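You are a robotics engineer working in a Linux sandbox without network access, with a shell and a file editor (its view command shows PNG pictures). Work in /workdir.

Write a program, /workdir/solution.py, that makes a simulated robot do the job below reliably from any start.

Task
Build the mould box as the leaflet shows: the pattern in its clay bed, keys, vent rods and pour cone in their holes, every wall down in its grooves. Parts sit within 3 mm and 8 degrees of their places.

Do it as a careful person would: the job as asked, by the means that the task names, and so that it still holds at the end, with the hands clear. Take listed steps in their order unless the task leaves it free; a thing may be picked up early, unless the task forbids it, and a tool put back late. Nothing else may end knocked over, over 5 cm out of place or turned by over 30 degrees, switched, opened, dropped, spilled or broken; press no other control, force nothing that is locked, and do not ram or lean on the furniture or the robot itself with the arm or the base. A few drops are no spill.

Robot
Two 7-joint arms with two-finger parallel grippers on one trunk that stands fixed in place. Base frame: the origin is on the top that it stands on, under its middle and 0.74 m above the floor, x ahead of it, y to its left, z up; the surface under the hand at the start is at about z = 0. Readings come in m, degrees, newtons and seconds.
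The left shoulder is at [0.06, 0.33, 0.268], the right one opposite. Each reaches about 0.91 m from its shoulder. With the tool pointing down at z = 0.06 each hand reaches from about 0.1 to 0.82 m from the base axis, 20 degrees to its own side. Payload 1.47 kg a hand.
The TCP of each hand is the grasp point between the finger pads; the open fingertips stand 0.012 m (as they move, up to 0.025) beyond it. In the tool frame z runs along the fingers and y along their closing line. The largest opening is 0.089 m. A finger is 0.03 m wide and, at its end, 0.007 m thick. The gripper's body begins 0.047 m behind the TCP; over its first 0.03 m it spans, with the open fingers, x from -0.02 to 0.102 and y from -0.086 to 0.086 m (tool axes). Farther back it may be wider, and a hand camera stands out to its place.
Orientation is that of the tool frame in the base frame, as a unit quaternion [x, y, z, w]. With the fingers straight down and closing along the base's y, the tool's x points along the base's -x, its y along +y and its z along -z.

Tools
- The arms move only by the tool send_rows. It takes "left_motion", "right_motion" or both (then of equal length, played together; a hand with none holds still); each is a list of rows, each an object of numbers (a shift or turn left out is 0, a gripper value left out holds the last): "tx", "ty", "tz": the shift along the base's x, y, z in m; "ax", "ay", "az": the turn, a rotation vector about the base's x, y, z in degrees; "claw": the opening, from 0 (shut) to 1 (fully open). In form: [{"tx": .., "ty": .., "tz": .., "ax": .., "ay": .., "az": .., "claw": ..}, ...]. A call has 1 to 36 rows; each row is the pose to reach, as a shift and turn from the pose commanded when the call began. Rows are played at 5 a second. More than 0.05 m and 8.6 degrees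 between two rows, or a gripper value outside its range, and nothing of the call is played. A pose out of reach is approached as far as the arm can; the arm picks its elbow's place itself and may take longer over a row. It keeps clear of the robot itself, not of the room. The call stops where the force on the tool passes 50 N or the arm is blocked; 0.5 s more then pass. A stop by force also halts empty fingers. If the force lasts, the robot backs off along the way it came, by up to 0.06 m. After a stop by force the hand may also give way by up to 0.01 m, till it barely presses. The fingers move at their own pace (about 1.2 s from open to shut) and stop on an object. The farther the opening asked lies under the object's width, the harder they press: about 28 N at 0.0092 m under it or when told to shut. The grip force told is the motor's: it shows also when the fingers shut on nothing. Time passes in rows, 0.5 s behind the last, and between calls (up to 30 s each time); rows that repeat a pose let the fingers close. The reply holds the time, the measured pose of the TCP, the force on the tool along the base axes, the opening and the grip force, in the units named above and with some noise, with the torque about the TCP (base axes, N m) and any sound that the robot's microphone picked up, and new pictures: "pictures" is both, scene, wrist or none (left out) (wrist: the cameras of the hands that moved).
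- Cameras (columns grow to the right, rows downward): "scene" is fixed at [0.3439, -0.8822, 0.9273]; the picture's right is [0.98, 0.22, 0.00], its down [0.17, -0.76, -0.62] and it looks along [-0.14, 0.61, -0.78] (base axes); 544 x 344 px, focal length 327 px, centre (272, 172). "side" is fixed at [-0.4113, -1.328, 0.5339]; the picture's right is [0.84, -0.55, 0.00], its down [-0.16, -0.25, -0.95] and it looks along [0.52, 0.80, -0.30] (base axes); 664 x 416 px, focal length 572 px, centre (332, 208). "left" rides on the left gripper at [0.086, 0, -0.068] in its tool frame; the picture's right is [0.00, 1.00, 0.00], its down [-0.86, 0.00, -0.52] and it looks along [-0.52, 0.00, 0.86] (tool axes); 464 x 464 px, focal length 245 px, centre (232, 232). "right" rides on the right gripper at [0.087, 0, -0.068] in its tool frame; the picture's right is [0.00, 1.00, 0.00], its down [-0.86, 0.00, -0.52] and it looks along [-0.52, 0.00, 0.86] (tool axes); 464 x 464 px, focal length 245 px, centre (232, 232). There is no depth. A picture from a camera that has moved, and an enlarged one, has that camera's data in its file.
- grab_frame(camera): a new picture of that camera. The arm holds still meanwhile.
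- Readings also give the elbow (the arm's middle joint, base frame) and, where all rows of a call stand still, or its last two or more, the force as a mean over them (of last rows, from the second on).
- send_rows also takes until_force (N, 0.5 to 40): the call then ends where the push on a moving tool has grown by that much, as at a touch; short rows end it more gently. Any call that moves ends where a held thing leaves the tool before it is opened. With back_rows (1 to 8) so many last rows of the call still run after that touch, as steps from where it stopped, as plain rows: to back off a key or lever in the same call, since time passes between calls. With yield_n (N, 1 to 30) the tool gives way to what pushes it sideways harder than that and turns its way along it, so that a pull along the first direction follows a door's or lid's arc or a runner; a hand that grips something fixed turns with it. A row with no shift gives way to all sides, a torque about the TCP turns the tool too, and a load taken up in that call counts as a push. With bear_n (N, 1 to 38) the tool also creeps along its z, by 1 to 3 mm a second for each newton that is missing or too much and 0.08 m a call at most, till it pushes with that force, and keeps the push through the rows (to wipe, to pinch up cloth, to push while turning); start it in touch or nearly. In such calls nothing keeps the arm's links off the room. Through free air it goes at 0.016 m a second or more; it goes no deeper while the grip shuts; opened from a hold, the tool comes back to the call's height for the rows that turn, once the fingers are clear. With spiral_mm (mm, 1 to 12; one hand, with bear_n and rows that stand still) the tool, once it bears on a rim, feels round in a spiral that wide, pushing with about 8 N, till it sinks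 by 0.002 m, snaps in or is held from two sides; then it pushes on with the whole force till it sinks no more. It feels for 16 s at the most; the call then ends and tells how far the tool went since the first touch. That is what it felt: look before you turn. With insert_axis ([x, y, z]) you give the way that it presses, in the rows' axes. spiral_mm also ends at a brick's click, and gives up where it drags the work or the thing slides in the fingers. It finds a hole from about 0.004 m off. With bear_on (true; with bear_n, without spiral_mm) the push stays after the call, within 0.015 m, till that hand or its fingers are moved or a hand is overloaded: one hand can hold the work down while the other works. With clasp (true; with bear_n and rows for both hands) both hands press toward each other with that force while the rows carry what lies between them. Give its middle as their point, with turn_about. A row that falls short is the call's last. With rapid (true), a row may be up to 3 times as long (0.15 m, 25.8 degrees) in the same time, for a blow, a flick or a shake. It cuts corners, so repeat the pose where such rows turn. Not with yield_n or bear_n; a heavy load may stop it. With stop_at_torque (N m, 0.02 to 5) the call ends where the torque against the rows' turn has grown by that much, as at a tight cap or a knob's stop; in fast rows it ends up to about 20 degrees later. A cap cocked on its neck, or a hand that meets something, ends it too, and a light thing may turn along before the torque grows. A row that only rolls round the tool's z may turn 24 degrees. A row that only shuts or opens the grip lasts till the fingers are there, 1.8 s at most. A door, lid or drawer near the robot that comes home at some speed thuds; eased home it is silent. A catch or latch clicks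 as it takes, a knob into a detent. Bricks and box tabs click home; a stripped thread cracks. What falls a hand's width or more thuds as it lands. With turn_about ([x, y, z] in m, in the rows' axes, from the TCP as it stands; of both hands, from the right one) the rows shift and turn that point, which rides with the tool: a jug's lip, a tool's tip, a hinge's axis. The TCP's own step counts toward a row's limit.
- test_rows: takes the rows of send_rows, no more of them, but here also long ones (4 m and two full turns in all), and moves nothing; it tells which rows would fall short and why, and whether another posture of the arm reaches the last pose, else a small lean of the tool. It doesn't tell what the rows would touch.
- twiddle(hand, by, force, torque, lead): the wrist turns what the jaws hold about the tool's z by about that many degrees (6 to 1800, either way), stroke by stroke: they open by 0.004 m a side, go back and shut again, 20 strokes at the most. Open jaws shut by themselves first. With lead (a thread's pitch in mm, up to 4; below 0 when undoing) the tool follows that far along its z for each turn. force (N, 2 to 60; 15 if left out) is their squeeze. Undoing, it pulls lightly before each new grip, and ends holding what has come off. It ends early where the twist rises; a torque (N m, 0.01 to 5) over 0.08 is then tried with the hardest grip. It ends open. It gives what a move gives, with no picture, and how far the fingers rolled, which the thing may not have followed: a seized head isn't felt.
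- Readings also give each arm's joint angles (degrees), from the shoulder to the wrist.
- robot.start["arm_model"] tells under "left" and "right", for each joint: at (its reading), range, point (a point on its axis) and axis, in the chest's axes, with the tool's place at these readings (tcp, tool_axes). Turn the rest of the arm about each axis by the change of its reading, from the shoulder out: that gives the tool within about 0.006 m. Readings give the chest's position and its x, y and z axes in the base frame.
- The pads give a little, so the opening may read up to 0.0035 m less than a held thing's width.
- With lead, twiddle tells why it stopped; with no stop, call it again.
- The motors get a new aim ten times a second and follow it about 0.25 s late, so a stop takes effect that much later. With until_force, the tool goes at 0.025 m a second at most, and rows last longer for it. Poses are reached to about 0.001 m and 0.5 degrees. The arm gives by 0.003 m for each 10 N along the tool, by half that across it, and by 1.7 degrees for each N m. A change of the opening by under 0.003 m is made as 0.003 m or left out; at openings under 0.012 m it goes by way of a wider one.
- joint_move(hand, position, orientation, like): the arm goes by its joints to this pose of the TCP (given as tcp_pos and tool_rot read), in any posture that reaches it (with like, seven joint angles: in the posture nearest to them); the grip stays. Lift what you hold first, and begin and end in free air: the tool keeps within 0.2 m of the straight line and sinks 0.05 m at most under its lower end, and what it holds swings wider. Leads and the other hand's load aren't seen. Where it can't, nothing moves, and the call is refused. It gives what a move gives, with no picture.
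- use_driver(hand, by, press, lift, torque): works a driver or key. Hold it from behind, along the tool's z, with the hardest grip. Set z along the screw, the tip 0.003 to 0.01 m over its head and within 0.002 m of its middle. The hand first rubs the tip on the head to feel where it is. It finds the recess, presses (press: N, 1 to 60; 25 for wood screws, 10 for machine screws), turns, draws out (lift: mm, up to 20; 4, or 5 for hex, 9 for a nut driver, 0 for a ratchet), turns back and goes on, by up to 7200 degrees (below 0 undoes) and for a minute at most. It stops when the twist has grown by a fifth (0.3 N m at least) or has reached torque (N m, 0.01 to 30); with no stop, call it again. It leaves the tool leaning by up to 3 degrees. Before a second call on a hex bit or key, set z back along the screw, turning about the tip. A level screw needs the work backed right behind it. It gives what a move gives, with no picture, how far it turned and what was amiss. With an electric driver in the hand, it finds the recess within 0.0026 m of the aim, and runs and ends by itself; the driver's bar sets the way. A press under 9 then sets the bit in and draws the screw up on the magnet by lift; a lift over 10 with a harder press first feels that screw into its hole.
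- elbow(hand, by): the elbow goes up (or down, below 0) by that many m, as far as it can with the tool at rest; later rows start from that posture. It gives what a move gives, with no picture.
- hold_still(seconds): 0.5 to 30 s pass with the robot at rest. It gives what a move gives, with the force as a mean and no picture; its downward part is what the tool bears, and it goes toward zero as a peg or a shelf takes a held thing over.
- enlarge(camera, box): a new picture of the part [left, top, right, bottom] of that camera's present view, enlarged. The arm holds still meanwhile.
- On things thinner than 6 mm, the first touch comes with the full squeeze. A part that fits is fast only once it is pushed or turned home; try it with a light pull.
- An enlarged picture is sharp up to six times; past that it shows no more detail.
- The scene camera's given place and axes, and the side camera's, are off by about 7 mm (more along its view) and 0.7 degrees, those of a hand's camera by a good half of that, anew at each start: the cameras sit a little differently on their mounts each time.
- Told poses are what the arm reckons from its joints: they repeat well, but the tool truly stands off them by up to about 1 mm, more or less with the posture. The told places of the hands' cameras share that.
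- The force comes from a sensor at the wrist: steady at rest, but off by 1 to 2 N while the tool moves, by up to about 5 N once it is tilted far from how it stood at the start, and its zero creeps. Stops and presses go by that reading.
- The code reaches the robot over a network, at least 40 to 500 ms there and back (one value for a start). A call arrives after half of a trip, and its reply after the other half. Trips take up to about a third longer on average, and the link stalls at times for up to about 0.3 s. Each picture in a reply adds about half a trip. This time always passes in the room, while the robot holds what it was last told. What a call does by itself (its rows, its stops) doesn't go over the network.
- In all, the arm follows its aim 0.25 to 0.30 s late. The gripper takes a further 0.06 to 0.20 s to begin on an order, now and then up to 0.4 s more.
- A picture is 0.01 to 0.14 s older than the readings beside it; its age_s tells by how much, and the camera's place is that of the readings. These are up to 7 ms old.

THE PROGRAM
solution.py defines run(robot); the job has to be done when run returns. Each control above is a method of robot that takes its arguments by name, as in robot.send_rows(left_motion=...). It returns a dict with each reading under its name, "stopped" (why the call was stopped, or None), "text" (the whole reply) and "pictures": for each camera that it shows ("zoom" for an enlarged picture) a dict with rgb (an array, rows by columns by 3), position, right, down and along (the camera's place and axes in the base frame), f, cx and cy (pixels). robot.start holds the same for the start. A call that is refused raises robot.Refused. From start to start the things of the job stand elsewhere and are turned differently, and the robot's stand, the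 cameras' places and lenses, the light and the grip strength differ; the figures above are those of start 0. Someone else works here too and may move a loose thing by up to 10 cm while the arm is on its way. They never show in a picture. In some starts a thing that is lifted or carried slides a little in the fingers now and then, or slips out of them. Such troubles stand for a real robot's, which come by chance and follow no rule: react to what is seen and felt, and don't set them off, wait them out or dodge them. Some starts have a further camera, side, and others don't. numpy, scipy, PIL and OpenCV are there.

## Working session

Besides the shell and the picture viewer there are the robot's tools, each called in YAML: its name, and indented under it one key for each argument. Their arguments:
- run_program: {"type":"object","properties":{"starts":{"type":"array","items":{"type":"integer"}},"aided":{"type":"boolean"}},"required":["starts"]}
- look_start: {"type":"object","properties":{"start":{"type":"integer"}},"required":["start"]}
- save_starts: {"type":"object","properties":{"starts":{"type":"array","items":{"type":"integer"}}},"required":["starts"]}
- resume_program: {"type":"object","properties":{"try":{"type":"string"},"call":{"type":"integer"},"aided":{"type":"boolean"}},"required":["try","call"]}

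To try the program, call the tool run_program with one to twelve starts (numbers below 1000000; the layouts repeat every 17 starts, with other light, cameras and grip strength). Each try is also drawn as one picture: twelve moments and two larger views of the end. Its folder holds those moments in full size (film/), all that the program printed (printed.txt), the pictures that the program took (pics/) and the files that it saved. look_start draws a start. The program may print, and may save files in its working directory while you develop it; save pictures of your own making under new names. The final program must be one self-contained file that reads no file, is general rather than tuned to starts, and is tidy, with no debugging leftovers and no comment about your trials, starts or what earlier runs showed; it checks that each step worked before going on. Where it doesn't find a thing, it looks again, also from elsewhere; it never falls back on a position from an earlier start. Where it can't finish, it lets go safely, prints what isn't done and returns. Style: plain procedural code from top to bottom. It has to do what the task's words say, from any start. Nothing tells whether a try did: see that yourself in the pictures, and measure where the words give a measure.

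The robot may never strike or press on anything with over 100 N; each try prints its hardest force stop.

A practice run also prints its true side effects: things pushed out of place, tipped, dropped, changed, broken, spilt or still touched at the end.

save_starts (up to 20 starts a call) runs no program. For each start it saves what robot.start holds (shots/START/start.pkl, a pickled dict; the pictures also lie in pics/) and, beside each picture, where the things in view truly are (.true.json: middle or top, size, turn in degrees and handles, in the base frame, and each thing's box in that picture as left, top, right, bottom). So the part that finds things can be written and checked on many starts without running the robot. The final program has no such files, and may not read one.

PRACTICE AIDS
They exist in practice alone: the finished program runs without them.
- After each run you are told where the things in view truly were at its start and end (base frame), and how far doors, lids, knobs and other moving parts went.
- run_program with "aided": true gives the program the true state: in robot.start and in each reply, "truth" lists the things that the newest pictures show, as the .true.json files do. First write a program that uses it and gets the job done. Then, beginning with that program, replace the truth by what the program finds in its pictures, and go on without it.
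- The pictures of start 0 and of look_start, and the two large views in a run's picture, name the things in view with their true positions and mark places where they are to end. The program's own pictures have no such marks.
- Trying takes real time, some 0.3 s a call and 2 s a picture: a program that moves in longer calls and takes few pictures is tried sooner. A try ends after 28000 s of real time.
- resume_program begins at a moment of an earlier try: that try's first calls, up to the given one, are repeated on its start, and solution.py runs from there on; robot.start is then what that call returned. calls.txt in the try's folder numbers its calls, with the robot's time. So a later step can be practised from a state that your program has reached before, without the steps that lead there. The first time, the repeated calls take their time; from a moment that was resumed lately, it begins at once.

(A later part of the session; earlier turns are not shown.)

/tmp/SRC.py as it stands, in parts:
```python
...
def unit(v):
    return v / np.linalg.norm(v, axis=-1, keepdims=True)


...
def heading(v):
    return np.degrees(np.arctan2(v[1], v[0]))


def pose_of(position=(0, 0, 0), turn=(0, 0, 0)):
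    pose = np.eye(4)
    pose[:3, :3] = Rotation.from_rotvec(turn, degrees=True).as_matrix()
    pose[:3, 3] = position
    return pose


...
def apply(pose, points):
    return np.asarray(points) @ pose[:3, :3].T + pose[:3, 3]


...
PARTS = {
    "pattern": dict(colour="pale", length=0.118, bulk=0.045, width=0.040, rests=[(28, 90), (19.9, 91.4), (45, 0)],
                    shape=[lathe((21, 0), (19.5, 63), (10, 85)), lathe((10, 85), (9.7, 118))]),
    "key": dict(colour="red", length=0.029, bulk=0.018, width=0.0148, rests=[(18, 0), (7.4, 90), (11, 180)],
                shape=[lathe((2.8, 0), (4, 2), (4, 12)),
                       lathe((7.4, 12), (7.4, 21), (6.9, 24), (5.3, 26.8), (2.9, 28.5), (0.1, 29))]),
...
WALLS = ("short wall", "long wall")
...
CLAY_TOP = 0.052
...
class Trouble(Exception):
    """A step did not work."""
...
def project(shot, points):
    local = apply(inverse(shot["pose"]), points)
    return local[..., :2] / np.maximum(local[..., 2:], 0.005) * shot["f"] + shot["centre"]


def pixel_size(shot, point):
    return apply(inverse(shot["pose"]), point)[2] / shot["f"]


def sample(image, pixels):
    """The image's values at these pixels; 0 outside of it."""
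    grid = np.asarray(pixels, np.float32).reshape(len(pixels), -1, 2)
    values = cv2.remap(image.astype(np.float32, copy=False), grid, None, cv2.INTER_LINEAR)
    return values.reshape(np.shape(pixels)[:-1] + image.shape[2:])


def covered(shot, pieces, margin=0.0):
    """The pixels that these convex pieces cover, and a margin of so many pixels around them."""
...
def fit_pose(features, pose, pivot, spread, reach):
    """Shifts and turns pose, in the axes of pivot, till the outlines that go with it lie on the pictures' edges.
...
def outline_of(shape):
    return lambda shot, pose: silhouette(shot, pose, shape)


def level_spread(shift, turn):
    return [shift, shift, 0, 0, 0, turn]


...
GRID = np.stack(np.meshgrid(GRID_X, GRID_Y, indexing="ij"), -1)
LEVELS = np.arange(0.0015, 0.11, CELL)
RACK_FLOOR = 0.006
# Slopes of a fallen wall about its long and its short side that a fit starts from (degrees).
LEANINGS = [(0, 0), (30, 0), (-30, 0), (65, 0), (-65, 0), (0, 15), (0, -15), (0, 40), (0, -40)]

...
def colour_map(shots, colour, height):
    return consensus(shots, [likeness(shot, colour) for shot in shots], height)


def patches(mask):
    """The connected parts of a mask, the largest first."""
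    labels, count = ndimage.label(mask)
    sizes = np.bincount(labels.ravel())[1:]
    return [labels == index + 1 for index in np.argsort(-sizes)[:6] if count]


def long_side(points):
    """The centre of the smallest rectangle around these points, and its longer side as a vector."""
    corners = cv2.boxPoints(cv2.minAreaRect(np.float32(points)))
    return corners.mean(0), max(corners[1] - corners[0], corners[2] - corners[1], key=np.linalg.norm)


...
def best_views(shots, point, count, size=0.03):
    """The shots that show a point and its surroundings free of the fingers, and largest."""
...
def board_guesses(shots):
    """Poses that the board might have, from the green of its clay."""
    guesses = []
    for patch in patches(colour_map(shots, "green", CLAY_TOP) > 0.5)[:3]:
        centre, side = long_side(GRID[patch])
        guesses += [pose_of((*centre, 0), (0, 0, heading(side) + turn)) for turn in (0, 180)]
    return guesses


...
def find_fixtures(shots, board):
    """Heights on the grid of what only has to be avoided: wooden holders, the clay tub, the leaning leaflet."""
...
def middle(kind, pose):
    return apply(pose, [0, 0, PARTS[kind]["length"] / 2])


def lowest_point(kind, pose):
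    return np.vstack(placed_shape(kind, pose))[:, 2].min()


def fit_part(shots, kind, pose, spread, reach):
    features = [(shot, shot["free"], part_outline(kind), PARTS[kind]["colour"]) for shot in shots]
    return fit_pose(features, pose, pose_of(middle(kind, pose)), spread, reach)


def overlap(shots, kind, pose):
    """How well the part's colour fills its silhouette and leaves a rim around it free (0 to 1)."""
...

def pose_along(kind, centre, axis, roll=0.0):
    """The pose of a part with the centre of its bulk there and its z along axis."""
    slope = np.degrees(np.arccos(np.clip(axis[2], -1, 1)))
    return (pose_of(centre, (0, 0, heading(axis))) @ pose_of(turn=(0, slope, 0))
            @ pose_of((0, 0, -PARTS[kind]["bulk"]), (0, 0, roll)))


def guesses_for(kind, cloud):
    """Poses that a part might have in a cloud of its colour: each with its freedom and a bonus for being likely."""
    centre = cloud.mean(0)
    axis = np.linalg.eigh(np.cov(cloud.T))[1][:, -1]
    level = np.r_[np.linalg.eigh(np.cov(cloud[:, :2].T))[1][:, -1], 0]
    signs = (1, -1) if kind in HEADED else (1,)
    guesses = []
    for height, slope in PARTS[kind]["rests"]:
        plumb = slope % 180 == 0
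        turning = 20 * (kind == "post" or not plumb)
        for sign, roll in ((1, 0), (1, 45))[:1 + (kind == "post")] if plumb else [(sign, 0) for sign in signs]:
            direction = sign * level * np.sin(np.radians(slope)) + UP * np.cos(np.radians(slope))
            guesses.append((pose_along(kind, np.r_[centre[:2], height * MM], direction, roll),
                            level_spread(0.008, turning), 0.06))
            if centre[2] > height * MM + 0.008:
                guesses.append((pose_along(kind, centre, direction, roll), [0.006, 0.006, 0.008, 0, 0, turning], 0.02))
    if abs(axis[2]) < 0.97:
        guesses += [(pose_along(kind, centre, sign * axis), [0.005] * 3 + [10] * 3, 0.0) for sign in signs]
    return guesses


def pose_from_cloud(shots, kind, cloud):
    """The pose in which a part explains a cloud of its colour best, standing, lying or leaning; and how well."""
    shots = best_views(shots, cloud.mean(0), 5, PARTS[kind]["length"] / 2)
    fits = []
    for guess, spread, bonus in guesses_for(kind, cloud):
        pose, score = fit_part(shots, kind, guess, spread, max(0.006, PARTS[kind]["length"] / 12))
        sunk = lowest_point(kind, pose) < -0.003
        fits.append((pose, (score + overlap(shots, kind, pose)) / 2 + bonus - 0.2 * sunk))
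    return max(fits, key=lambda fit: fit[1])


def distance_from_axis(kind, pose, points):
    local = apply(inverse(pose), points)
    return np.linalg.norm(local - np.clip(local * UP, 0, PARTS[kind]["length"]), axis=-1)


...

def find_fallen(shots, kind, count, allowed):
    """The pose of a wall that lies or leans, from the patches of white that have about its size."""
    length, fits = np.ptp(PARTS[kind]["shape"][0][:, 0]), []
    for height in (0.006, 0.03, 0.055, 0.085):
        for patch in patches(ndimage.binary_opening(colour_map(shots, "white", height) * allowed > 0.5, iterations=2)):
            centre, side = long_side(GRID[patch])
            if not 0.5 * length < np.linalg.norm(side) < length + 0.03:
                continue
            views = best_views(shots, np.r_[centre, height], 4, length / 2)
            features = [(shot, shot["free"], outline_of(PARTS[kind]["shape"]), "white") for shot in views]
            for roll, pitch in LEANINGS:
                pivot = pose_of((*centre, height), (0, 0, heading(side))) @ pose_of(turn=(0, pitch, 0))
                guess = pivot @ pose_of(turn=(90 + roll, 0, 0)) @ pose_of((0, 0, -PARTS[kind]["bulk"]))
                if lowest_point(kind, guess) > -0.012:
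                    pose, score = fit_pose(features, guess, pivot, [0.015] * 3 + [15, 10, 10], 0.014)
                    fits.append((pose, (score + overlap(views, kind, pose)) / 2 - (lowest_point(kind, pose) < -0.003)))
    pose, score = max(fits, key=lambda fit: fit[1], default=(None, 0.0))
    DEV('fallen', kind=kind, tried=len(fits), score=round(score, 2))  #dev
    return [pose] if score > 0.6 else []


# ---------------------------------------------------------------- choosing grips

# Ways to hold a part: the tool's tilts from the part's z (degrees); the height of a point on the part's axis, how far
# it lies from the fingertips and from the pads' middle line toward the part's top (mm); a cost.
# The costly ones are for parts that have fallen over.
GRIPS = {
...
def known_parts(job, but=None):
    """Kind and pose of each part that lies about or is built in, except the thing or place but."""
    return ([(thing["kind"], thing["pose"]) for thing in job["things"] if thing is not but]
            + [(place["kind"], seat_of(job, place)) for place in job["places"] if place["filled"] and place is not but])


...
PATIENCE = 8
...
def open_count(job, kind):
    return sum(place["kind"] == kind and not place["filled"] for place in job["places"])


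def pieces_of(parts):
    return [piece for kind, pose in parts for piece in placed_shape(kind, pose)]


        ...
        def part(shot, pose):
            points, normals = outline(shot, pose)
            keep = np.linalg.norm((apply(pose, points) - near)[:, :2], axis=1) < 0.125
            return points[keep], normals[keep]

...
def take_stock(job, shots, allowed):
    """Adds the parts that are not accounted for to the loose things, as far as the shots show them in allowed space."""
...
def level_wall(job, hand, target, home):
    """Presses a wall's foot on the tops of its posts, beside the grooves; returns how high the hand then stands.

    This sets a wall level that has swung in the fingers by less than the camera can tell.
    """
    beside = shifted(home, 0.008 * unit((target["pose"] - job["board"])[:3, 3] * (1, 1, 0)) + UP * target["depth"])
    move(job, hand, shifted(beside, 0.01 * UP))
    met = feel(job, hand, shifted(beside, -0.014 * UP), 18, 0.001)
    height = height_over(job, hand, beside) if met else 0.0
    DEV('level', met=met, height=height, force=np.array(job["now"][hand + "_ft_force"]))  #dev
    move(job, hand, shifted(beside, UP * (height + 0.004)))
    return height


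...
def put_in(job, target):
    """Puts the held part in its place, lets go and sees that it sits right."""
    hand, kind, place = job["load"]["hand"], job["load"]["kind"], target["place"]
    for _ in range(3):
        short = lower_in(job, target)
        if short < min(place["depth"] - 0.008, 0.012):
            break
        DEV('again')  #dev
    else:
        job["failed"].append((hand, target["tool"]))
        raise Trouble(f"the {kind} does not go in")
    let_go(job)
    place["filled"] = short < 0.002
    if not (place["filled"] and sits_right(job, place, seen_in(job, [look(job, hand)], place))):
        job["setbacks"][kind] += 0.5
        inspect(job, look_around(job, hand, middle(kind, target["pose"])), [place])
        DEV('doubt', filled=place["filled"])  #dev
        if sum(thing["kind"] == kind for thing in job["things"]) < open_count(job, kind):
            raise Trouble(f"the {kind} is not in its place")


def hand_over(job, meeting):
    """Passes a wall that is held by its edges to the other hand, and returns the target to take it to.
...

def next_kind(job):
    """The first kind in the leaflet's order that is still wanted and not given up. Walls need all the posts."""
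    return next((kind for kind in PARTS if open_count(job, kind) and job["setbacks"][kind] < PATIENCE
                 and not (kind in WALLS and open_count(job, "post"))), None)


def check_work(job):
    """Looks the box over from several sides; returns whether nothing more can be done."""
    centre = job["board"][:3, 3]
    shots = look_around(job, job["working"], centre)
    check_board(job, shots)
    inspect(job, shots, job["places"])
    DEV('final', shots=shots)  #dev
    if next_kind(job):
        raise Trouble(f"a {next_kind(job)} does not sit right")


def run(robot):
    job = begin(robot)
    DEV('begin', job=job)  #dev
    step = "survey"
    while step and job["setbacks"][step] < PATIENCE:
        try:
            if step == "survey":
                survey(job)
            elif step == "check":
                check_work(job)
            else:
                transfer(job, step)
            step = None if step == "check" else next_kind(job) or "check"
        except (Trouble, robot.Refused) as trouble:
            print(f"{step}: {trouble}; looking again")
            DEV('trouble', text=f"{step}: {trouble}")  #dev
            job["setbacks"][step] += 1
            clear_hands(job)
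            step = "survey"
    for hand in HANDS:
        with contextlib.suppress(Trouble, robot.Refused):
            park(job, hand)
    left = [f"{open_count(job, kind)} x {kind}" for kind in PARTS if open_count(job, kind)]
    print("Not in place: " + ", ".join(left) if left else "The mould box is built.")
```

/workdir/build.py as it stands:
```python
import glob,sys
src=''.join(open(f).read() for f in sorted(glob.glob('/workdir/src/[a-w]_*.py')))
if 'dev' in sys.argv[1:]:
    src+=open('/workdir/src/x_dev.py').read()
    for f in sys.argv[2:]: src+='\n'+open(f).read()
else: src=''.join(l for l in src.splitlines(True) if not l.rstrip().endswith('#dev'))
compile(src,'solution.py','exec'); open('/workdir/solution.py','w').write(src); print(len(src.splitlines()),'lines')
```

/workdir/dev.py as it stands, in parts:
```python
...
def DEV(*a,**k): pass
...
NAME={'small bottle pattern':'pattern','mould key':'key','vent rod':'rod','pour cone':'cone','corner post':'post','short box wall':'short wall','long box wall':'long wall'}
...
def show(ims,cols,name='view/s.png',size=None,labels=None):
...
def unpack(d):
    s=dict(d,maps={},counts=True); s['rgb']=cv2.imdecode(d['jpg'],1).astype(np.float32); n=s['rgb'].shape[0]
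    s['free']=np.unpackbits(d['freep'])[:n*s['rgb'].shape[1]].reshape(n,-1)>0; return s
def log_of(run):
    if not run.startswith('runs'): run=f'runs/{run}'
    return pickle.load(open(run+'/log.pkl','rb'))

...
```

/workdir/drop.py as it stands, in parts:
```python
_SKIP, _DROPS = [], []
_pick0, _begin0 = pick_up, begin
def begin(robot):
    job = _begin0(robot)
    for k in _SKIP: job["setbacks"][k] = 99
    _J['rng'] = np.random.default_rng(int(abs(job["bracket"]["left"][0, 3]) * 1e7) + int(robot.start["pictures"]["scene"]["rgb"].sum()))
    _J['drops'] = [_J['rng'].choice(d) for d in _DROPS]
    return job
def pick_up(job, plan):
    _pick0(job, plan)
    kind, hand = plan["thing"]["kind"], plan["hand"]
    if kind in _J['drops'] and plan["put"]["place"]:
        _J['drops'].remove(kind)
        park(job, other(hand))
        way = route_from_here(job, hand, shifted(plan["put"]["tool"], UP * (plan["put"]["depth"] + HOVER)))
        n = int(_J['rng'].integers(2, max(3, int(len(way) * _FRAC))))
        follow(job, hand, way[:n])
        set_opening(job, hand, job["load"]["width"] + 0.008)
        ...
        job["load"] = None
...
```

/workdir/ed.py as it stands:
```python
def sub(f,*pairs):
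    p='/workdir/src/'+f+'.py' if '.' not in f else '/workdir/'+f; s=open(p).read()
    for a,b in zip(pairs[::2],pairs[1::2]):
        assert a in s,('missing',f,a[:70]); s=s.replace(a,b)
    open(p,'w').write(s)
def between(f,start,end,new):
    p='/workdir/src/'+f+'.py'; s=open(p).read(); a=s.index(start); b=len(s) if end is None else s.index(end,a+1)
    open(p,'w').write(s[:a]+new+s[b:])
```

```bash
cd /workdir && grep -h -A3 "level" runs/018_start*/dev.txt | grep -E "level|put|nudge" | cut -c1-150 | awk '{printf "%s | ", $0} /put/{print ""}' | sed -E "s/\[[0-9]+ t[0-9]+\] //g; s/'met': //; s/'height': //; s/'force': //" | head -30; grep -B6 "fell short" runs/018_start55/dev.txt | cut -c1-220; grep -B3 doubt runs/018_start60/dev.txt | cut -c1-200; grep -E "fallen|DROPP" runs/018_start{56,58,60}/dev.txt
```

```text
level {True, -0.001, [0.4, 0.7, 0.6]} | put short wall short 0.3 [1.2, -0.4, 0.3] [0.0, -0.2, 0.1] [0.5, 0.5, 0.2]  | 
level {True, -0.0014, [0.0, 0.5, 1.2]} | put short wall short 0.6 [1.0, 0.3, 0.6] [0.1, -0.2, -0.0] [0.4, 0.0, 0.2]  | 
level {True, -0.0002, [-0.5, -0.2, -0.4]} | put long wall short 0.1 [0.3, -0.6, 0.1] [-0.1, -0.0, -0.0] [-0.6, 0.3, 0.3]  | 
level {True, -0.0, [0.6, 0.1, 0.8]} | put long wall short 0.3 [0.5, 0.1, 0.3] [-0.1, 0.0, -0.0] [0.4, 0.3, 0.2]  | 
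level {True, 0.0002, [0.4, -0.2, 0.9]} | put short wall short 0.3 [-0.3, -0.3, 0.3] [-0.0, -0.2, 0.0] [0.3, -0.3, 0.6]  | 
level {True, -0.0003, [0.3, 0.1, 0.6]} | put short wall short 0.3 [0.6, -0.2, 0.3] [-0.0, -0.4, 0.1] [0.5, -0.2, 0.5]  | 
level {True, -0.001, [0.3, -0.1, 0.6]} | put long wall short 0.3 [0.2, -0.0, 0.3] [-0.1, 0.1, 0.2] [0.0, 0.2, 0.5]  | 
level {True, -0.0011, [0.0, 0.1, 0.5]} | put long wall short 0.3 [-0.6, -0.1, 0.3] [-0.2, 0.0, 0.0] [0.8, -0.6, -0.3]  | 
level {True, -0.0008, [0.2, 0.7, 0.4]} | put short wall short 0.4 [-0.4, 0.1, 0.4] [0.1, 0.1, -0.0] [0.0, -0.3, 0.8]  | 
level {True, -0.0008, [0.0, 0.4, 0.3]} | put short wall short 0.6 [0.2, 0.1, 0.6] [0.1, 0.0, 0.1] [-0.6, 0.7, 0.7]  | 
level {True, -0.0003, [-0.1, 0.5, 1.0]} | put long wall short 0.5 [1.1, 0.1, 0.5] [-0.2, 0.3, -0.2] [-0.4, 0.5, -0.4]  | 
level {True, 0.0, [-0.4, 0.6, 0.5]} | put long wall short 0.3 [0.3, -0.6, 0.3] [0.2, -0.1, 0.2] [0.3, 0.7, -0.2]  | 
level {True, -0.001, [-0.1, -0.4, 0.9]} | put short wall short 0.6 [-0.3, 0.0, 0.6] [0.2, -0.2, -0.1] [-0.8, -0.8, 0.9]  | 
level {True, -0.0008, [0.0, -0.8, 1.4]} | put short wall short 0.3 [0.1, -0.6, 0.3] [-0.1, -0.0, 0.1] [-0.3, -0.3, 0.9]  | 
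level {True, -0.0004, [-0.2, -0.4, 0.5]} | put long wall short 0.3 [0.0, -0.7, 0.3] [-0.2, -0.0, 0.1] [-0.6, -0.3, 0.6]  | 
level {True, -0.0006, [-0.5, -0.3, 0.7]} | nudge {'short': 0.072} | put long wall short 0.2 [-0.5, 0.2, 0.2] [-0.3, 0.0, -0.1] [-0.9, 0.1, 0.6]  | 
level {True, 0.0002, [-0.6, 0.3, 0.5]} | put short wall short 0.7 [0.1, 0.2, 0.7] [0.1, -0.2, -0.2] [-0.7, 0.5, 0.4]  | 
level {True, -0.001, [0.7, -0.3, 1.0]} | put short wall short 0.6 [0.8, 0.2, 0.6] [-0.1, 0.3, 0.1] [0.1, 0.0, 0.7]  | 
level {True, -0.0005, [0.4, 0.0, 0.3]} | put short wall short 3.7 [0.0, 0.0, 3.7] [0.4, 0.1, -0.2] [-0.1, 0.0, 1.3]  | 
level {True, 0.0072, [0.2, 0.2, 0.3]} | put short wall short 0.4 [0.1, -0.3, 0.4] [-0.1, -0.1, 0.1] [0.2, 0.1, 0.5]  | 
level {True, 0.0014, [0.6, 0.4, 0.7]} | put long wall short 0.1 [-0.4, 0.1, 0.1] [-0.2, -0.2, 0.3] [0.4, 0.2, -0.3]  | 
level {True, -0.0022, [0.4, -0.2, 1.0]} | put long wall short 0.1 [-0.2, 0.6, 0.1] [-0.3, 0.0, 0.1] [0.0, -0.6, 1.7]  | 
level {True, -0.0011, [-0.2, 0.4, 1.3]} | put short wall short 0.4 [0.4, -0.9, 0.4] [0.0, -0.2, -0.1] [-0.5, 0.5, 1.0]  | 
level {True, -0.0014, [-0.3, 0.1, 0.5]} | put short wall short 0.3 [0.4, -0.1, 0.3] [-0.2, -0.1, -0.0] [-0.1, 0.2, 0.8]  | 
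level {True, -0.0005, [0.2, -1.0, 0.2]} | put long wall short 0.8 [0.6, -0.0, 0.8] [-0.1, 0.1, -0.1] [-0.2, -1.2, 0.3]  | 
level {True, -0.0013, [-0.1, 0.2, 1.0]} | put long wall short 0.4 [0.3, -0.1, 0.4] [0.0, -0.1, 0.2] [-0.3, -0.2, 1.1]  | 
[167 t272] inspect short wall [0.2, 0.5, -2.1] [-0.1, 0.2, 0.1] q 0.98 true-est [0.2, -1.1, 2.1] tilt 0
[168 t272] plan short wall left cost 2.3 [0.24, -25.22, 0.08, -66.42, 0.0] -> [0.6, -64.6, 0.1, 49.75, 0.0]  w 6+12 cpu 32
[170 t277] check [0.6, 0.1, 0.0] [0.0, 0.0, 0.1] q 0.99 true-est [-0.6, -0.4, 0.0] tilt 0
[174 t283] gripped 0.0061 27.1 [0.2, -0.0, -1.0] [0.1, 0.2, 0.0]
[178 t288] held [-0.4, -0.0, -1.2] [-0.1, 0.2, 0.2] q 0.89 true-est [-0.1, -0.5, 1.2] tilt 0
[178 t288] board [-0.8, -0.2, 0.0] [0.0, 0.0, 0.2] q 0.90
[181 t301] trouble {'text': 'short wall: the left arm fell short'}
[220 t374] board [-0.5, -0.4, 0.0] [0.0, 0.0, 0.1] q 0.87
[223 t385] level {'met': True, 'height': -0.0005, 'force': [0.4, 0.0, 0.3]}
[227 t396] put short wall short 3.7 [0.0, 0.0, 3.7] [0.4, 0.1, -0.2] [-0.1, 0.0, 1.3] 
[238 t416] doubt {'filled': True}
--
[478 t872] level {'met': True, 'height': -0.0022, 'force': [0.4, -0.2, 1.0]}
[482 t884] put long wall short 0.1 [-0.2, 0.6, 0.1] [-0.3, 0.0, 0.1] [0.0, -0.6, 1.7] 
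[485 t887] inspect long wall [-0.1, -0.1, 7.7] [0.0, -0.0, 0.0] q 0.88 true-est [-0.6, 0.0, -7.7] tilt 180
[494 t901] doubt {'filled': True}
runs/018_start56/dev.txt:   DROPPED short wall 6 11 [0.32  0.322 0.22 ]
runs/018_start56/dev.txt:[298 t434] fallen {'kind': 'short wall', 'tried': 0, 'score': 0.0}
runs/018_start56/dev.txt:[385 t583] fallen {'kind': 'short wall', 'tried': 3, 'score': 0.54}
runs/018_start56/dev.txt:[451 t690] fallen {'kind': 'short wall', 'tried': 0, 'score': 0.0}
runs/018_start58/dev.txt:   DROPPED short wall 3 12 [0.275 0.117 0.22 ]
runs/018_start58/dev.txt:[222 t349] fallen {'kind': 'short wall', 'tried': 0, 'score': 0.0}
runs/018_start58/dev.txt:[310 t497] fallen {'kind': 'short wall', 'tried': 3, 'score': 0.57}
runs/018_start58/dev.txt:[376 t608] fallen {'kind': 'short wall', 'tried': 0, 'score': 0.0}
runs/018_start60/dev.txt:   DROPPED long wall 5 12 [0.418 0.167 0.22 ]
runs/018_start60/dev.txt:[334 t567] fallen {'kind': 'long wall', 'tried': 9, 'score': 0.43}
runs/018_start60/dev.txt:[420 t729] fallen {'kind': 'long wall', 'tried': 53, 'score': 0.63}
runs/018_start60/dev.txt:[436 t779] fallen {'kind': 'long wall', 'tried': 26, 'score': 0.64}
runs/018_start60/dev.txt:[449 t805] fallen {'kind': 'long wall', 'tried': 26, 'score': 0.87}
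```

```bash
cd /workdir && sed -n 179,182p runs/018_start55/calls.txt | cut -c1-300; sed -n 137,140p runs/018_start51/calls.txt | cut -c1-300; grep "plan post" runs/018_start51/dev.txt | cut -c1-200; cat > t14.py <<'E'
from dev import *
ims=[];lab=[]
for run,n,c in [('018_start56',298,(0.347,0.29,0.035)),('018_start58',222,(0.245,0.118,0.027)),('018_start60',334,None),('018_start54',395,(0.46,0.083,0.003))]:
    L=log_of(run); l=[l for l in L if l['tag'] in('stations','study') and l['n']==n][0]; shots=[unpack(s) for s in l['shots']]
    if c is None: c=middle('long wall',[l for l in L if l['tag']=='study' and l['n']==449][0]['found'][0]['pose'])
    print([t for t in l['truth'] if 'wall' in t['name'] and t['tilt']>3],c)
    for s in (best_views(shots,np.array(c),4,0.07)*2)[:4]:
        p=project(s,np.array(c)); r=int(0.15/pixel_size(s,np.array(c)))
        ims.append(cv2.getRectSubPix(np.uint8(np.clip(s['rgb']*1.2,0,255)),(2*r,2*r),tuple(map(float,p)))); lab.append(run[-2:])
show(ims,4,size=240,labels=lab)
E
python3 t14.py
```

```text
179 294.0 s send_rows
180 294.9 s send_rows
181 300.6 s send_rows
182 301.7 s test_rows
137 237.2 s enlarge
138 238.7 s send_rows
139 239.9 s send_rows
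140 240.8 s test_rows
[70 t128] plan post right cost 0.9 [0.52, 51.39, 0.08, -43.05, -0.0] -> [0.25, 0.54, 0.09, 48.96, 0.0]  w 26+12 cpu 24
[86 t156] plan post right cost 0.8 [0.62, 49.48, 0.08, 41.47, -0.0] -> [0.29, 51.4, 0.09, -91.98, -0.0]  w 26+12 cpu 25
[89 t161] plan post right cost 0.4 [0.62, 49.39, 0.08, -48.03, -0.0] -> [0.35, 16.12, 0.09, 33.31, 0.0]  w 26+12 cpu 25
[105 t186] plan post right cost 1.3 [0.6, 56.14, 0.08, 60.73, -0.0] -> [0.29, 51.38, 0.09, -91.98, 0.0]  w 26+12 cpu 25
[108 t191] plan post right cost 0.9 [0.6, 56.06, 0.08, -28.37, 0.0] -> [0.29, 51.38, 0.09, -1.98, 0.0]  w 26+12 cpu 25
[124 t216] plan post right cost 5.7 [0.67, 62.52, 0.08, 51.75, -0.0] -> [0.17, 52.82, 0.09, -3.46, -0.0]  w 26+12 cpu 26
[127 t220] plan post right cost 6.0 [0.67, 62.45, 0.08, 50.89, -0.0] -> [0.17, 52.82, 0.09, -93.46, 0.0]  w 26+12 cpu 27
[218 t378] plan post right cost 7.6 [0.67, 62.78, 0.08, -39.24, 20.0] -> [0.17, 53.53, 0.09, -93.99, 20.0]  w 26+12 cpu 49
[226 t402] plan post right cost 7.2 [0.67, 62.42, 0.08, 50.52, 20.0] -> [0.17, 53.53, 0.09, -93.99, 20.0]  w 26+12 cpu 50
[{'name': 'short box wall', 'centre': [0.347, 0.291, 0.034], 'size': [0.111, 0.006, 0.072], 'yaw': -11.0, 'tilt': 21, 'foot_top_z': [0.0, 0.069]}, {'name': 'short box wall', 'centre': [0.263, 0.393, 0.042], 'size': [0.111, 0.006, 0.072], 'yaw': -73.0, 'tilt': 4, 'foot_top_z': [0.006, 0.078]}, {'name': 'long box wall', 'centre': [0.305, 0.399, 0.042], 'size': [0.187, 0.006, 0.072], 'yaw': -73.0, 'tilt': 4, 'foot_top_z': [0.006, 0.078]}] (0.347, 0.29, 0.035)
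[{'name': 'short box wall', 'centre': [0.209, 0.147, 0.042], 'size': [0.111, 0.006, 0.072], 'yaw': -89.0, 'tilt': 5, 'foot_top_z': [0.006, 0.078]}, {'name': 'short box wall', 'centre': [0.25, 0.117, 0.028], 'size': [0.111, 0.006, 0.072], 'yaw': -89.0, 'tilt': 89, 'foot_top_z': [0.024, 0.032]}, {'name': 'long box wall', 'centre': [0.29, 0.149, 0.042], 'size': [0.187, 0.006, 0.072], 'yaw': -89.0, 'tilt': 4, 'foot_top_z': [0.006, 0.078]}] (0.245, 0.118, 0.027)
[{'name': 'long box wall', 'centre': [0.462, 0.123, 0.003], 'size': [0.187, 0.006, 0.072], 'yaw': -51.0, 'tilt': 90, 'foot_top_z': [0.0, 0.006]}] [0.46216386 0.12335671 0.00237531]
[] (0.46, 0.083, 0.003)
```

View /workdir/view/s.png

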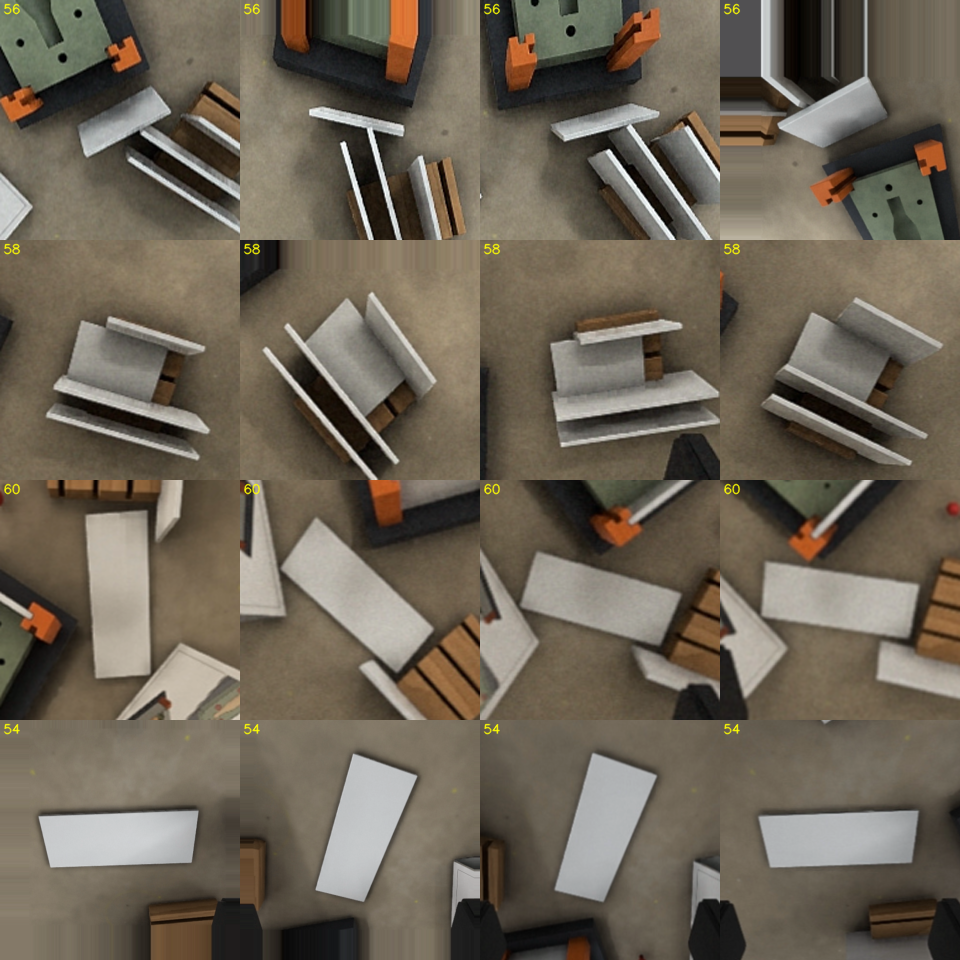

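```bash
cd /workdir && cat > t18.py <<'E'
from dev import *
CASES=[('018_start56',298),('018_start58',222),('018_start60',334),('018_start54',395)]
ims=[]
for run,n in CASES:
    L=log_of(run); l=[l for l in L if l['tag'] in('stations','study') and l['n']==n][0]; shots=[unpack(s) for s in l['shots']]
    sv=[x for x in L if x['tag']=='stations' and x['n']<=n][-1]; H=find_fixtures([unpack(s) for s in sv['shots']],sv['board'])
    job=[x for x in L if x['n']==n and x['tag']=='fallen'][0]['state']
    known = pieces_of(part for part in known_parts(job) if part[0] in WALLS)
    fresh = [dict(shot, counts=~covered(shot, known, 0.01 * shot["f"])) for shot in shots]
    for h in (0.006,0.03,0.055):
        m=colour_map(fresh,'white',h); ims.append(np.dstack([m*255,m*255*(H<0.03),m*255*(H<0.03)+80*(H>=0.03)])[::-1,::-1][:,70:330])
show(ims,6,size=230)
E
python3 t18.py
```

```text
(no output)
```

View /workdir/view/s.png

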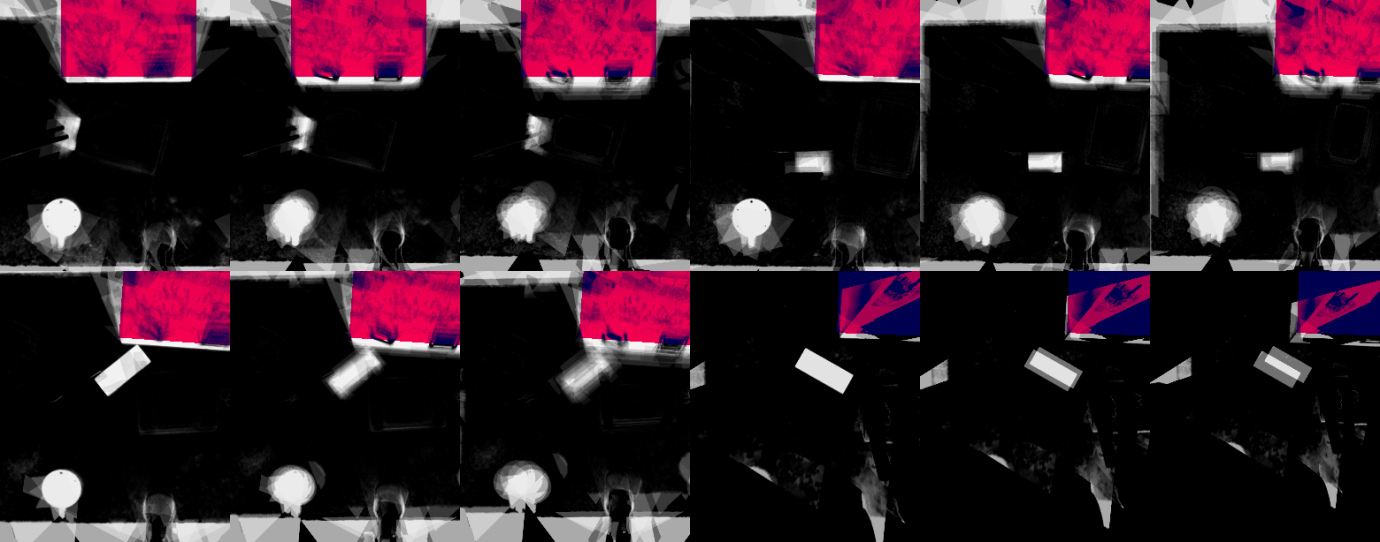

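```bash
cd /workdir && python3 - <<'E'
from ed import *
between('f_find','def find_fallen(',None,'''def find_fallen(shots, kind, count, allowed):
    """The pose of a wall that lies or leans, from the patches of white that have about its size."""
    length, fits = np.ptp(PARTS[kind]["shape"][0][:, 0]), []
    allowed = ndimage.binary_erosion(allowed, iterations=9)
    for height in (0.003, 0.03, 0.055, 0.085):
        for patch in patches(ndimage.binary_opening(colour_map(shots, "white", height) * allowed > 0.5), 15):
            centre, side = long_side(GRID[patch])
            if not 0.5 * length < np.linalg.norm(side) < length + 0.05:
                continue
            views = [dict(shot, free=shot["free"] & shot["counts"])
                     for shot in best_views(shots, np.r_[centre, height], 5, length / 2)]
            features = [(shot, shot["free"], outline_of(PARTS[kind]["shape"]), "white") for shot in views]
            for roll, pitch in LEANINGS:
                pivot = pose_of((*centre, height), (0, 0, heading(side))) @ pose_of(turn=(0, pitch, 0))
                guess = pivot @ pose_of(turn=(90 + roll, 0, 0)) @ pose_of((0, 0, -PARTS[kind]["bulk"]))
                if lowest_point(kind, guess) < -0.012:
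                    continue
                flat = height < 0.01
                spread = level_spread(0.015, 10) if flat else [0.015, 0.015, 0.015, 15, 10, 10]
                pose, score = fit_pose(features, guess, pivot, spread, 0.014)
                sunk = lowest_point(kind, pose) < -0.004
                fits.append((pose, (score + overlap(views, kind, pose)) / 2 + 0.02 * flat - 0.2 * sunk))
    pose, score = max(fits, key=lambda fit: fit[1], default=(None, 0.0))
    DEV('fallen', kind=kind, tried=len(fits), score=round(score, 2), all=np.sort([fit[1] for fit in fits])[-5:].round(2))  #dev
    return [pose] if score > 0.62 else []
''')
sub('f_find','''def patches(mask):
    """The connected parts of a mask, the largest first."""
    labels, count = ndimage.label(mask)
    sizes = np.bincount(labels.ravel())[1:]
    return [labels == index + 1 for index in np.argsort(-sizes)[:6] if count]
''','''def patches(mask, count):
    """The largest connected parts of a mask."""
    labels, _ = ndimage.label(mask)
    return [labels == index + 1 for index in np.argsort(-np.bincount(labels.ravel())[1:])[:count]]
''','''patches(colour_map(shots, "green", CLAY_TOP) > 0.5)[:3]''','''patches(colour_map(shots, "green", CLAY_TOP) > 0.5, 3)''')
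E
cat > t18.py <<'E'
from dev import *
import dev
from multiprocessing import Pool
def one(a):
    run,n=a; out=[]
    dev.DEV=lambda tag,**k: out.append((k['tried'],k['all'].tolist()))
    L=log_of(run); l=[l for l in L if l['tag'] in('stations','study') and l['n']==n][0]; shots=[unpack(s) for s in l['shots']]
    sv=[x for x in L if x['tag']=='stations' and x['n']<=n][-1]; H=find_fixtures([unpack(s) for s in sv['shots']],sv['board'])
    f=[x for x in L if x['n']==n and x['tag']=='fallen'][0]; job=f['state']; kind=f['kind']
    known = pieces_of(part for part in known_parts(job) if part[0] in WALLS)
    fresh = [dict(shot, counts=~covered(shot, known, 0.01 * shot["f"])) for shot in shots]
    t=time.time(); F=find_fallen(fresh,kind,1,H<0.03)
    ts=[(t['centre'],t['tilt']) for t in l['truth'] if NAME.get(t['name'])==kind and t['tilt']>10]
    return (run,n,l['tag'],out,[(middle(kind,p).round(3).tolist(),round(np.degrees(np.arccos(p[2,2])))) for p in F],ts,round(time.time()-t))
if __name__=='__main__':
    cv2.setNumThreads(1)
    C=[(r,l['n']) for r in sorted(glob.glob(sys.argv[1])) for l in log_of(r) if l['tag']=='fallen']
    for o in Pool(2).map(one,C): print(*o)
E
python3 t18.py 'runs/018*'
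```

```text
runs/018_start51 360 stations [(116, [0.99, 0.99, 0.99, 0.99, 0.99])] [([0.32, -0.005, 0.001], 90)] [] 8
runs/018_start51 373 study [(154, [0.91, 0.91, 0.91, 0.91, 0.91])] [([0.322, -0.006, 0.002], 94)] [] 4
runs/018_start54 265 stations [(89, [0.96, 0.96, 0.96, 0.97, 0.97])] [([0.344, -0.124, 0.083], 91)] [] 8
runs/018_start54 278 study [(118, [0.97, 0.97, 0.97, 0.97, 0.98])] [([0.344, -0.124, 0.083], 91)] [] 6
runs/018_start54 307 study [(84, [0.9, 0.91, 0.91, 0.91, 0.91])] [([0.46, 0.084, 0.003], 90)] [] 3
runs/018_start54 383 stations [(78, [0.99, 0.99, 0.99, 0.99, 1.01])] [([0.461, 0.083, 0.003], 90)] [] 6
runs/018_start54 395 study [(50, [0.92, 0.92, 0.92, 0.92, 0.92])] [([0.458, 0.083, 0.003], 85)] [] 2
runs/018_start54 430 study [(68, [0.92, 0.92, 0.93, 0.93, 0.94])] [([0.46, 0.083, 0.003], 90)] [] 3
runs/018_start56 298 stations [(182, [0.92, 0.92, 0.92, 0.93, 0.93])] [([0.347, 0.291, 0.033], 159)] [([0.347, 0.291, 0.034], 21)] 15
runs/018_start56 385 stations [(120, [0.63, 0.65, 0.68, 0.68, 0.7])] [([0.347, 0.298, 0.054], 158)] [([0.347, 0.29, 0.035], 20)] 8
runs/018_start56 451 stations [(82, [0.66, 0.66, 0.69, 0.81, 0.81])] [([0.347, 0.291, 0.033], 161)] [([0.347, 0.29, 0.035], 20)] 6
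runs/018_start58 222 stations [(127, [0.97, 0.97, 0.97, 0.98, 0.98])] [([0.25, 0.116, 0.026], 91)] [([0.25, 0.117, 0.028], 89)] 10
runs/018_start58 310 stations [(157, [0.99, 0.99, 0.99, 0.99, 0.99])] [([0.245, 0.117, 0.026], 89)] [([0.245, 0.118, 0.027], 90)] 11
runs/018_start58 376 stations [(74, [0.99, 0.99, 0.99, 0.99, 0.99])] [([0.244, 0.118, 0.024], 92)] [([0.245, 0.118, 0.027], 90)] 5
runs/018_start60 334 stations [(101, [0.98, 0.98, 0.98, 0.99, 0.99])] [([0.462, 0.123, 0.004], 86)] [([0.462, 0.123, 0.003], 90)] 8
runs/018_start60 420 stations [(98, [0.99, 0.99, 0.99, 0.99, 0.99])] [([0.462, 0.123, 0.004], 87)] [([0.462, 0.123, 0.003], 90)] 7
runs/018_start60 436 study [(49, [0.76, 0.91, 0.93, 0.93, 0.93])] [([0.462, 0.123, 0.004], 86)] [([0.462, 0.123, 0.003], 90)] 2
runs/018_start60 449 study [(69, [0.9, 0.9, 0.92, 0.94, 0.95])] [([0.418, 0.598, 0.043], 83)] [([0.462, 0.123, 0.003], 90)] 3
runs/018_start62 259 stations [(136, [0.96, 0.96, 0.96, 0.96, 0.96])] [([0.294, 0.273, 0.028], 90)] [([0.294, 0.272, 0.027], 90)] 11
runs/018_start62 272 study [(83, [0.96, 0.96, 0.96, 0.96, 0.96])] [([0.294, 0.272, 0.026], 90)] [([0.294, 0.272, 0.027], 90)] 4
```

```bash
cd /workdir && python3 - <<'E'
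from ed import *
sub('f_find','''                sunk = lowest_point(kind, pose) < -0.004
                fits.append((pose, (score + overlap(views, kind, pose)) / 2 + 0.02 * flat - 0.2 * sunk))
''','''                shown = np.mean([sample(shot["free"], project(shot, apply(pose, PARTS[kind]["shape"][0]))) for shot in views])
                fits.append((pose, plausibility(views, kind, pose, score) + 0.05 * flat - 0.2 * (1 - shown)))
''','''def pose_along(''','''def plausibility(shots, kind, pose, edge_score):
    """How well a pose explains the shots' edges and colours; less if the part would be sunk into the table."""
    return (edge_score + overlap(shots, kind, pose)) / 2 - 0.2 * (lowest_point(kind, pose) < -0.004)


def pose_along(''')
between('f_find','def pose_from_cloud(','def distance_from_axis(','''def pose_from_cloud(shots, kind, cloud):
    """The pose in which a part explains a cloud of its colour best, standing, lying or leaning; and how well."""
    def tried(guess, spread, bonus):
        pose, score = fit_part(shots, kind, guess, spread, max(0.006, PARTS[kind]["length"] / 12))
        return pose, plausibility(shots, kind, pose, score) + bonus

    shots = best_views(shots, cloud.mean(0), 5, PARTS[kind]["length"] / 2)
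    best = max((tried(*guess) for guess in guesses_for(kind, cloud)), key=lambda fit: fit[1])
    return max(best, tried(best[0], FREELY, -0.02), key=lambda fit: fit[1])


''')
sub('f_find','''sign * axis), [0.005] * 3 + [10] * 3, 0.0)''','''sign * axis), FREELY, 0.0)''','''RACK_FLOOR = 0.006
''','''RACK_FLOOR = 0.006
FREELY = [0.005, 0.005, 0.005, 10, 10, 10]
''')
sub('h_job','''0.008 * unit((target["pose"] - job["board"])[:3, 3] * (1, 1, 0))''','''0.0075 * unit((job["board"] - target["pose"])[:3, 3] * (1, 1, 0))''')
between('h_job','def next_kind(','def check_work(','''def next_kind(job):
    """The first kind in the leaflet's order that is still wanted, or None. Walls need all the posts.

    A kind that keeps failing waits for the others, which may be in its way.
    """
    wanted = [kind for kind in PARTS if open_count(job, kind) and job["setbacks"][kind] < PATIENCE
              and not (kind in WALLS and open_count(job, "post"))]
    return min(wanted, key=lambda kind: (kind in WALLS, job["setbacks"][kind] >= PATIENCE / 2), default=None)


''')
sub('h_job','''            raise Trouble(f"the {kind} is not in its place")
''','''            raise Trouble(f"the {kind} is not in its place")
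    if place["filled"]:
        job["setbacks"][kind] = 0
''','''    while step and job["setbacks"][step] < PATIENCE:
''','''    while step and job["setbacks"][step] < PATIENCE and job["setbacks"]["all"] < 3 * PATIENCE:
''','''            job["setbacks"][step] += 1
''','''            job["setbacks"].update((step, "all"))
''')
E
cat > t19.py <<'E'
# offline: redo logged studies
from dev import *
import dev
from multiprocessing import Pool
def one(run):
    out=[]; L=log_of(run)
    for l in L:
        if l['tag']=='study' and l['kind'] not in WALLS and l['shots']:
            shots=[unpack(s) for s in l['shots']]; kind=l['kind']
            job=dict(l['state']); job['things']=job['things'][:len(job['things'])-len(l['found'])]
            point=middle(kind,l['before']); near=np.linalg.norm(GRID-point[:2],axis=2)<PARTS[kind]['length']/2+0.12
            F=take_stock(job,shots,near)
            def err(f):
                ts=[t for t in l['truth'] if NAME.get(t['name'])==f['kind']]; c=middle(f['kind'],f['pose'])
                if not ts: return None
                t=min(ts,key=lambda t:np.linalg.norm(t['centre']-c)); tilt=np.degrees(np.arccos(np.clip(f['pose'][2,2],-1,1)))
                return f['kind'],round(np.linalg.norm(t['centre']-c)*1000,1),round(tilt),t['tilt']
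            out.append(f"{run[5:]} {l['n']} new {[err(f) for f in F]} old {[err(f) for f in l['found']]}".replace('np.float64',''))
    return out
if __name__=='__main__':
    cv2.setNumThreads(1)
    for o in Pool(2).map(one,[r for a in sys.argv[1:] for r in sorted(glob.glob(f'runs/{a}*'))]):
        for x in o: print(x)
E
python3 t19.py 015 017
```

```text
015_start34 98 new [('key', (1.0), 0, 0)] old [('key', (1.1), 0, 0)]
015_start34 467 new [('post', (10.1), 0, 0)] old [('post', (10.1), 0, 0)]
015_start34 546 new [('post', (10.1), 0, 0)] old [('post', (10.1), 0, 0)]
015_start35 96 new [('key', (1.2), 90, 90)] old [('key', (0.6), 90, 90)]
015_start35 160 new [('key', (0.7), 90, 90)] old [('key', (3.7), 90, 90)]
015_start36 151 new [('key', (0.9), 90, 90)] old [('key', (0.9), 90, 90)]
015_start36 163 new [('key', (0.9), 90, 90)] old [('key', (1.1), 90, 90)]
015_start36 203 new [('key', (0.7), 90, 90)] old [('key', (1.6), 90, 90)]
015_start38 328 new [('key', (0.8), 90, 90)] old [('key', (0.8), 90, 90)]
015_start40 96 new [('key', (0.5), 0, 0)] old [('key', (0.9), 0, 0)]
015_start42 245 new [('pattern', (0.4), 101, 101)] old [('pattern', (4.2), 91, 101)]
015_start44 230 new [('key', (1.7), 90, 90)] old [('key', (1.7), 90, 90)]
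015_start44 242 new [('key', (1.1), 90, 90)] old [('key', (1.0), 90, 90)]
015_start44 284 new [('key', (0.9), 90, 90)] old [('key', (2.4), 90, 90)]
015_start45 449 new [('post', (0.6), 0, 0)] old [('post', (1.2), 0, 0)]
017_start46 98 new [('key', (0.5), 0, 0)] old [('key', (0.5), 0, 0)]
017_start46 199 new [('rod', (0.3), 0, 0)] old [('rod', (0.4), 0, 0)]
017_start48 101 new [('key', (1.0), 90, 90)] old [('key', (1.0), 90, 90)]
017_start48 114 new [('key', (0.9), 90, 90)] old [('key', (1.1), 90, 90)]
017_start50 101 new [('key', (1.3), 90, 90)] old [('key', (1.3), 90, 90)]
017_start50 113 new [('key', (1.7), 90, 90)] old [('key', (1.2), 90, 90)]
017_start50 188 new [('key', (0.6), 90, 90)] old [('key', (1.9), 90, 90)]
```

```bash
cd /workdir && cat > cfg.py <<'E'
_SKIP = ['short wall', 'long wall']
_DROPS = [['pattern', 'key'], ['rod', 'cone'], ['post']]
_ABORT, _CALLS, _FRAC = 6, 1000, 1.0
E
python3 build.py dev drop.py cfg.py
```

```text
1985 lines
```

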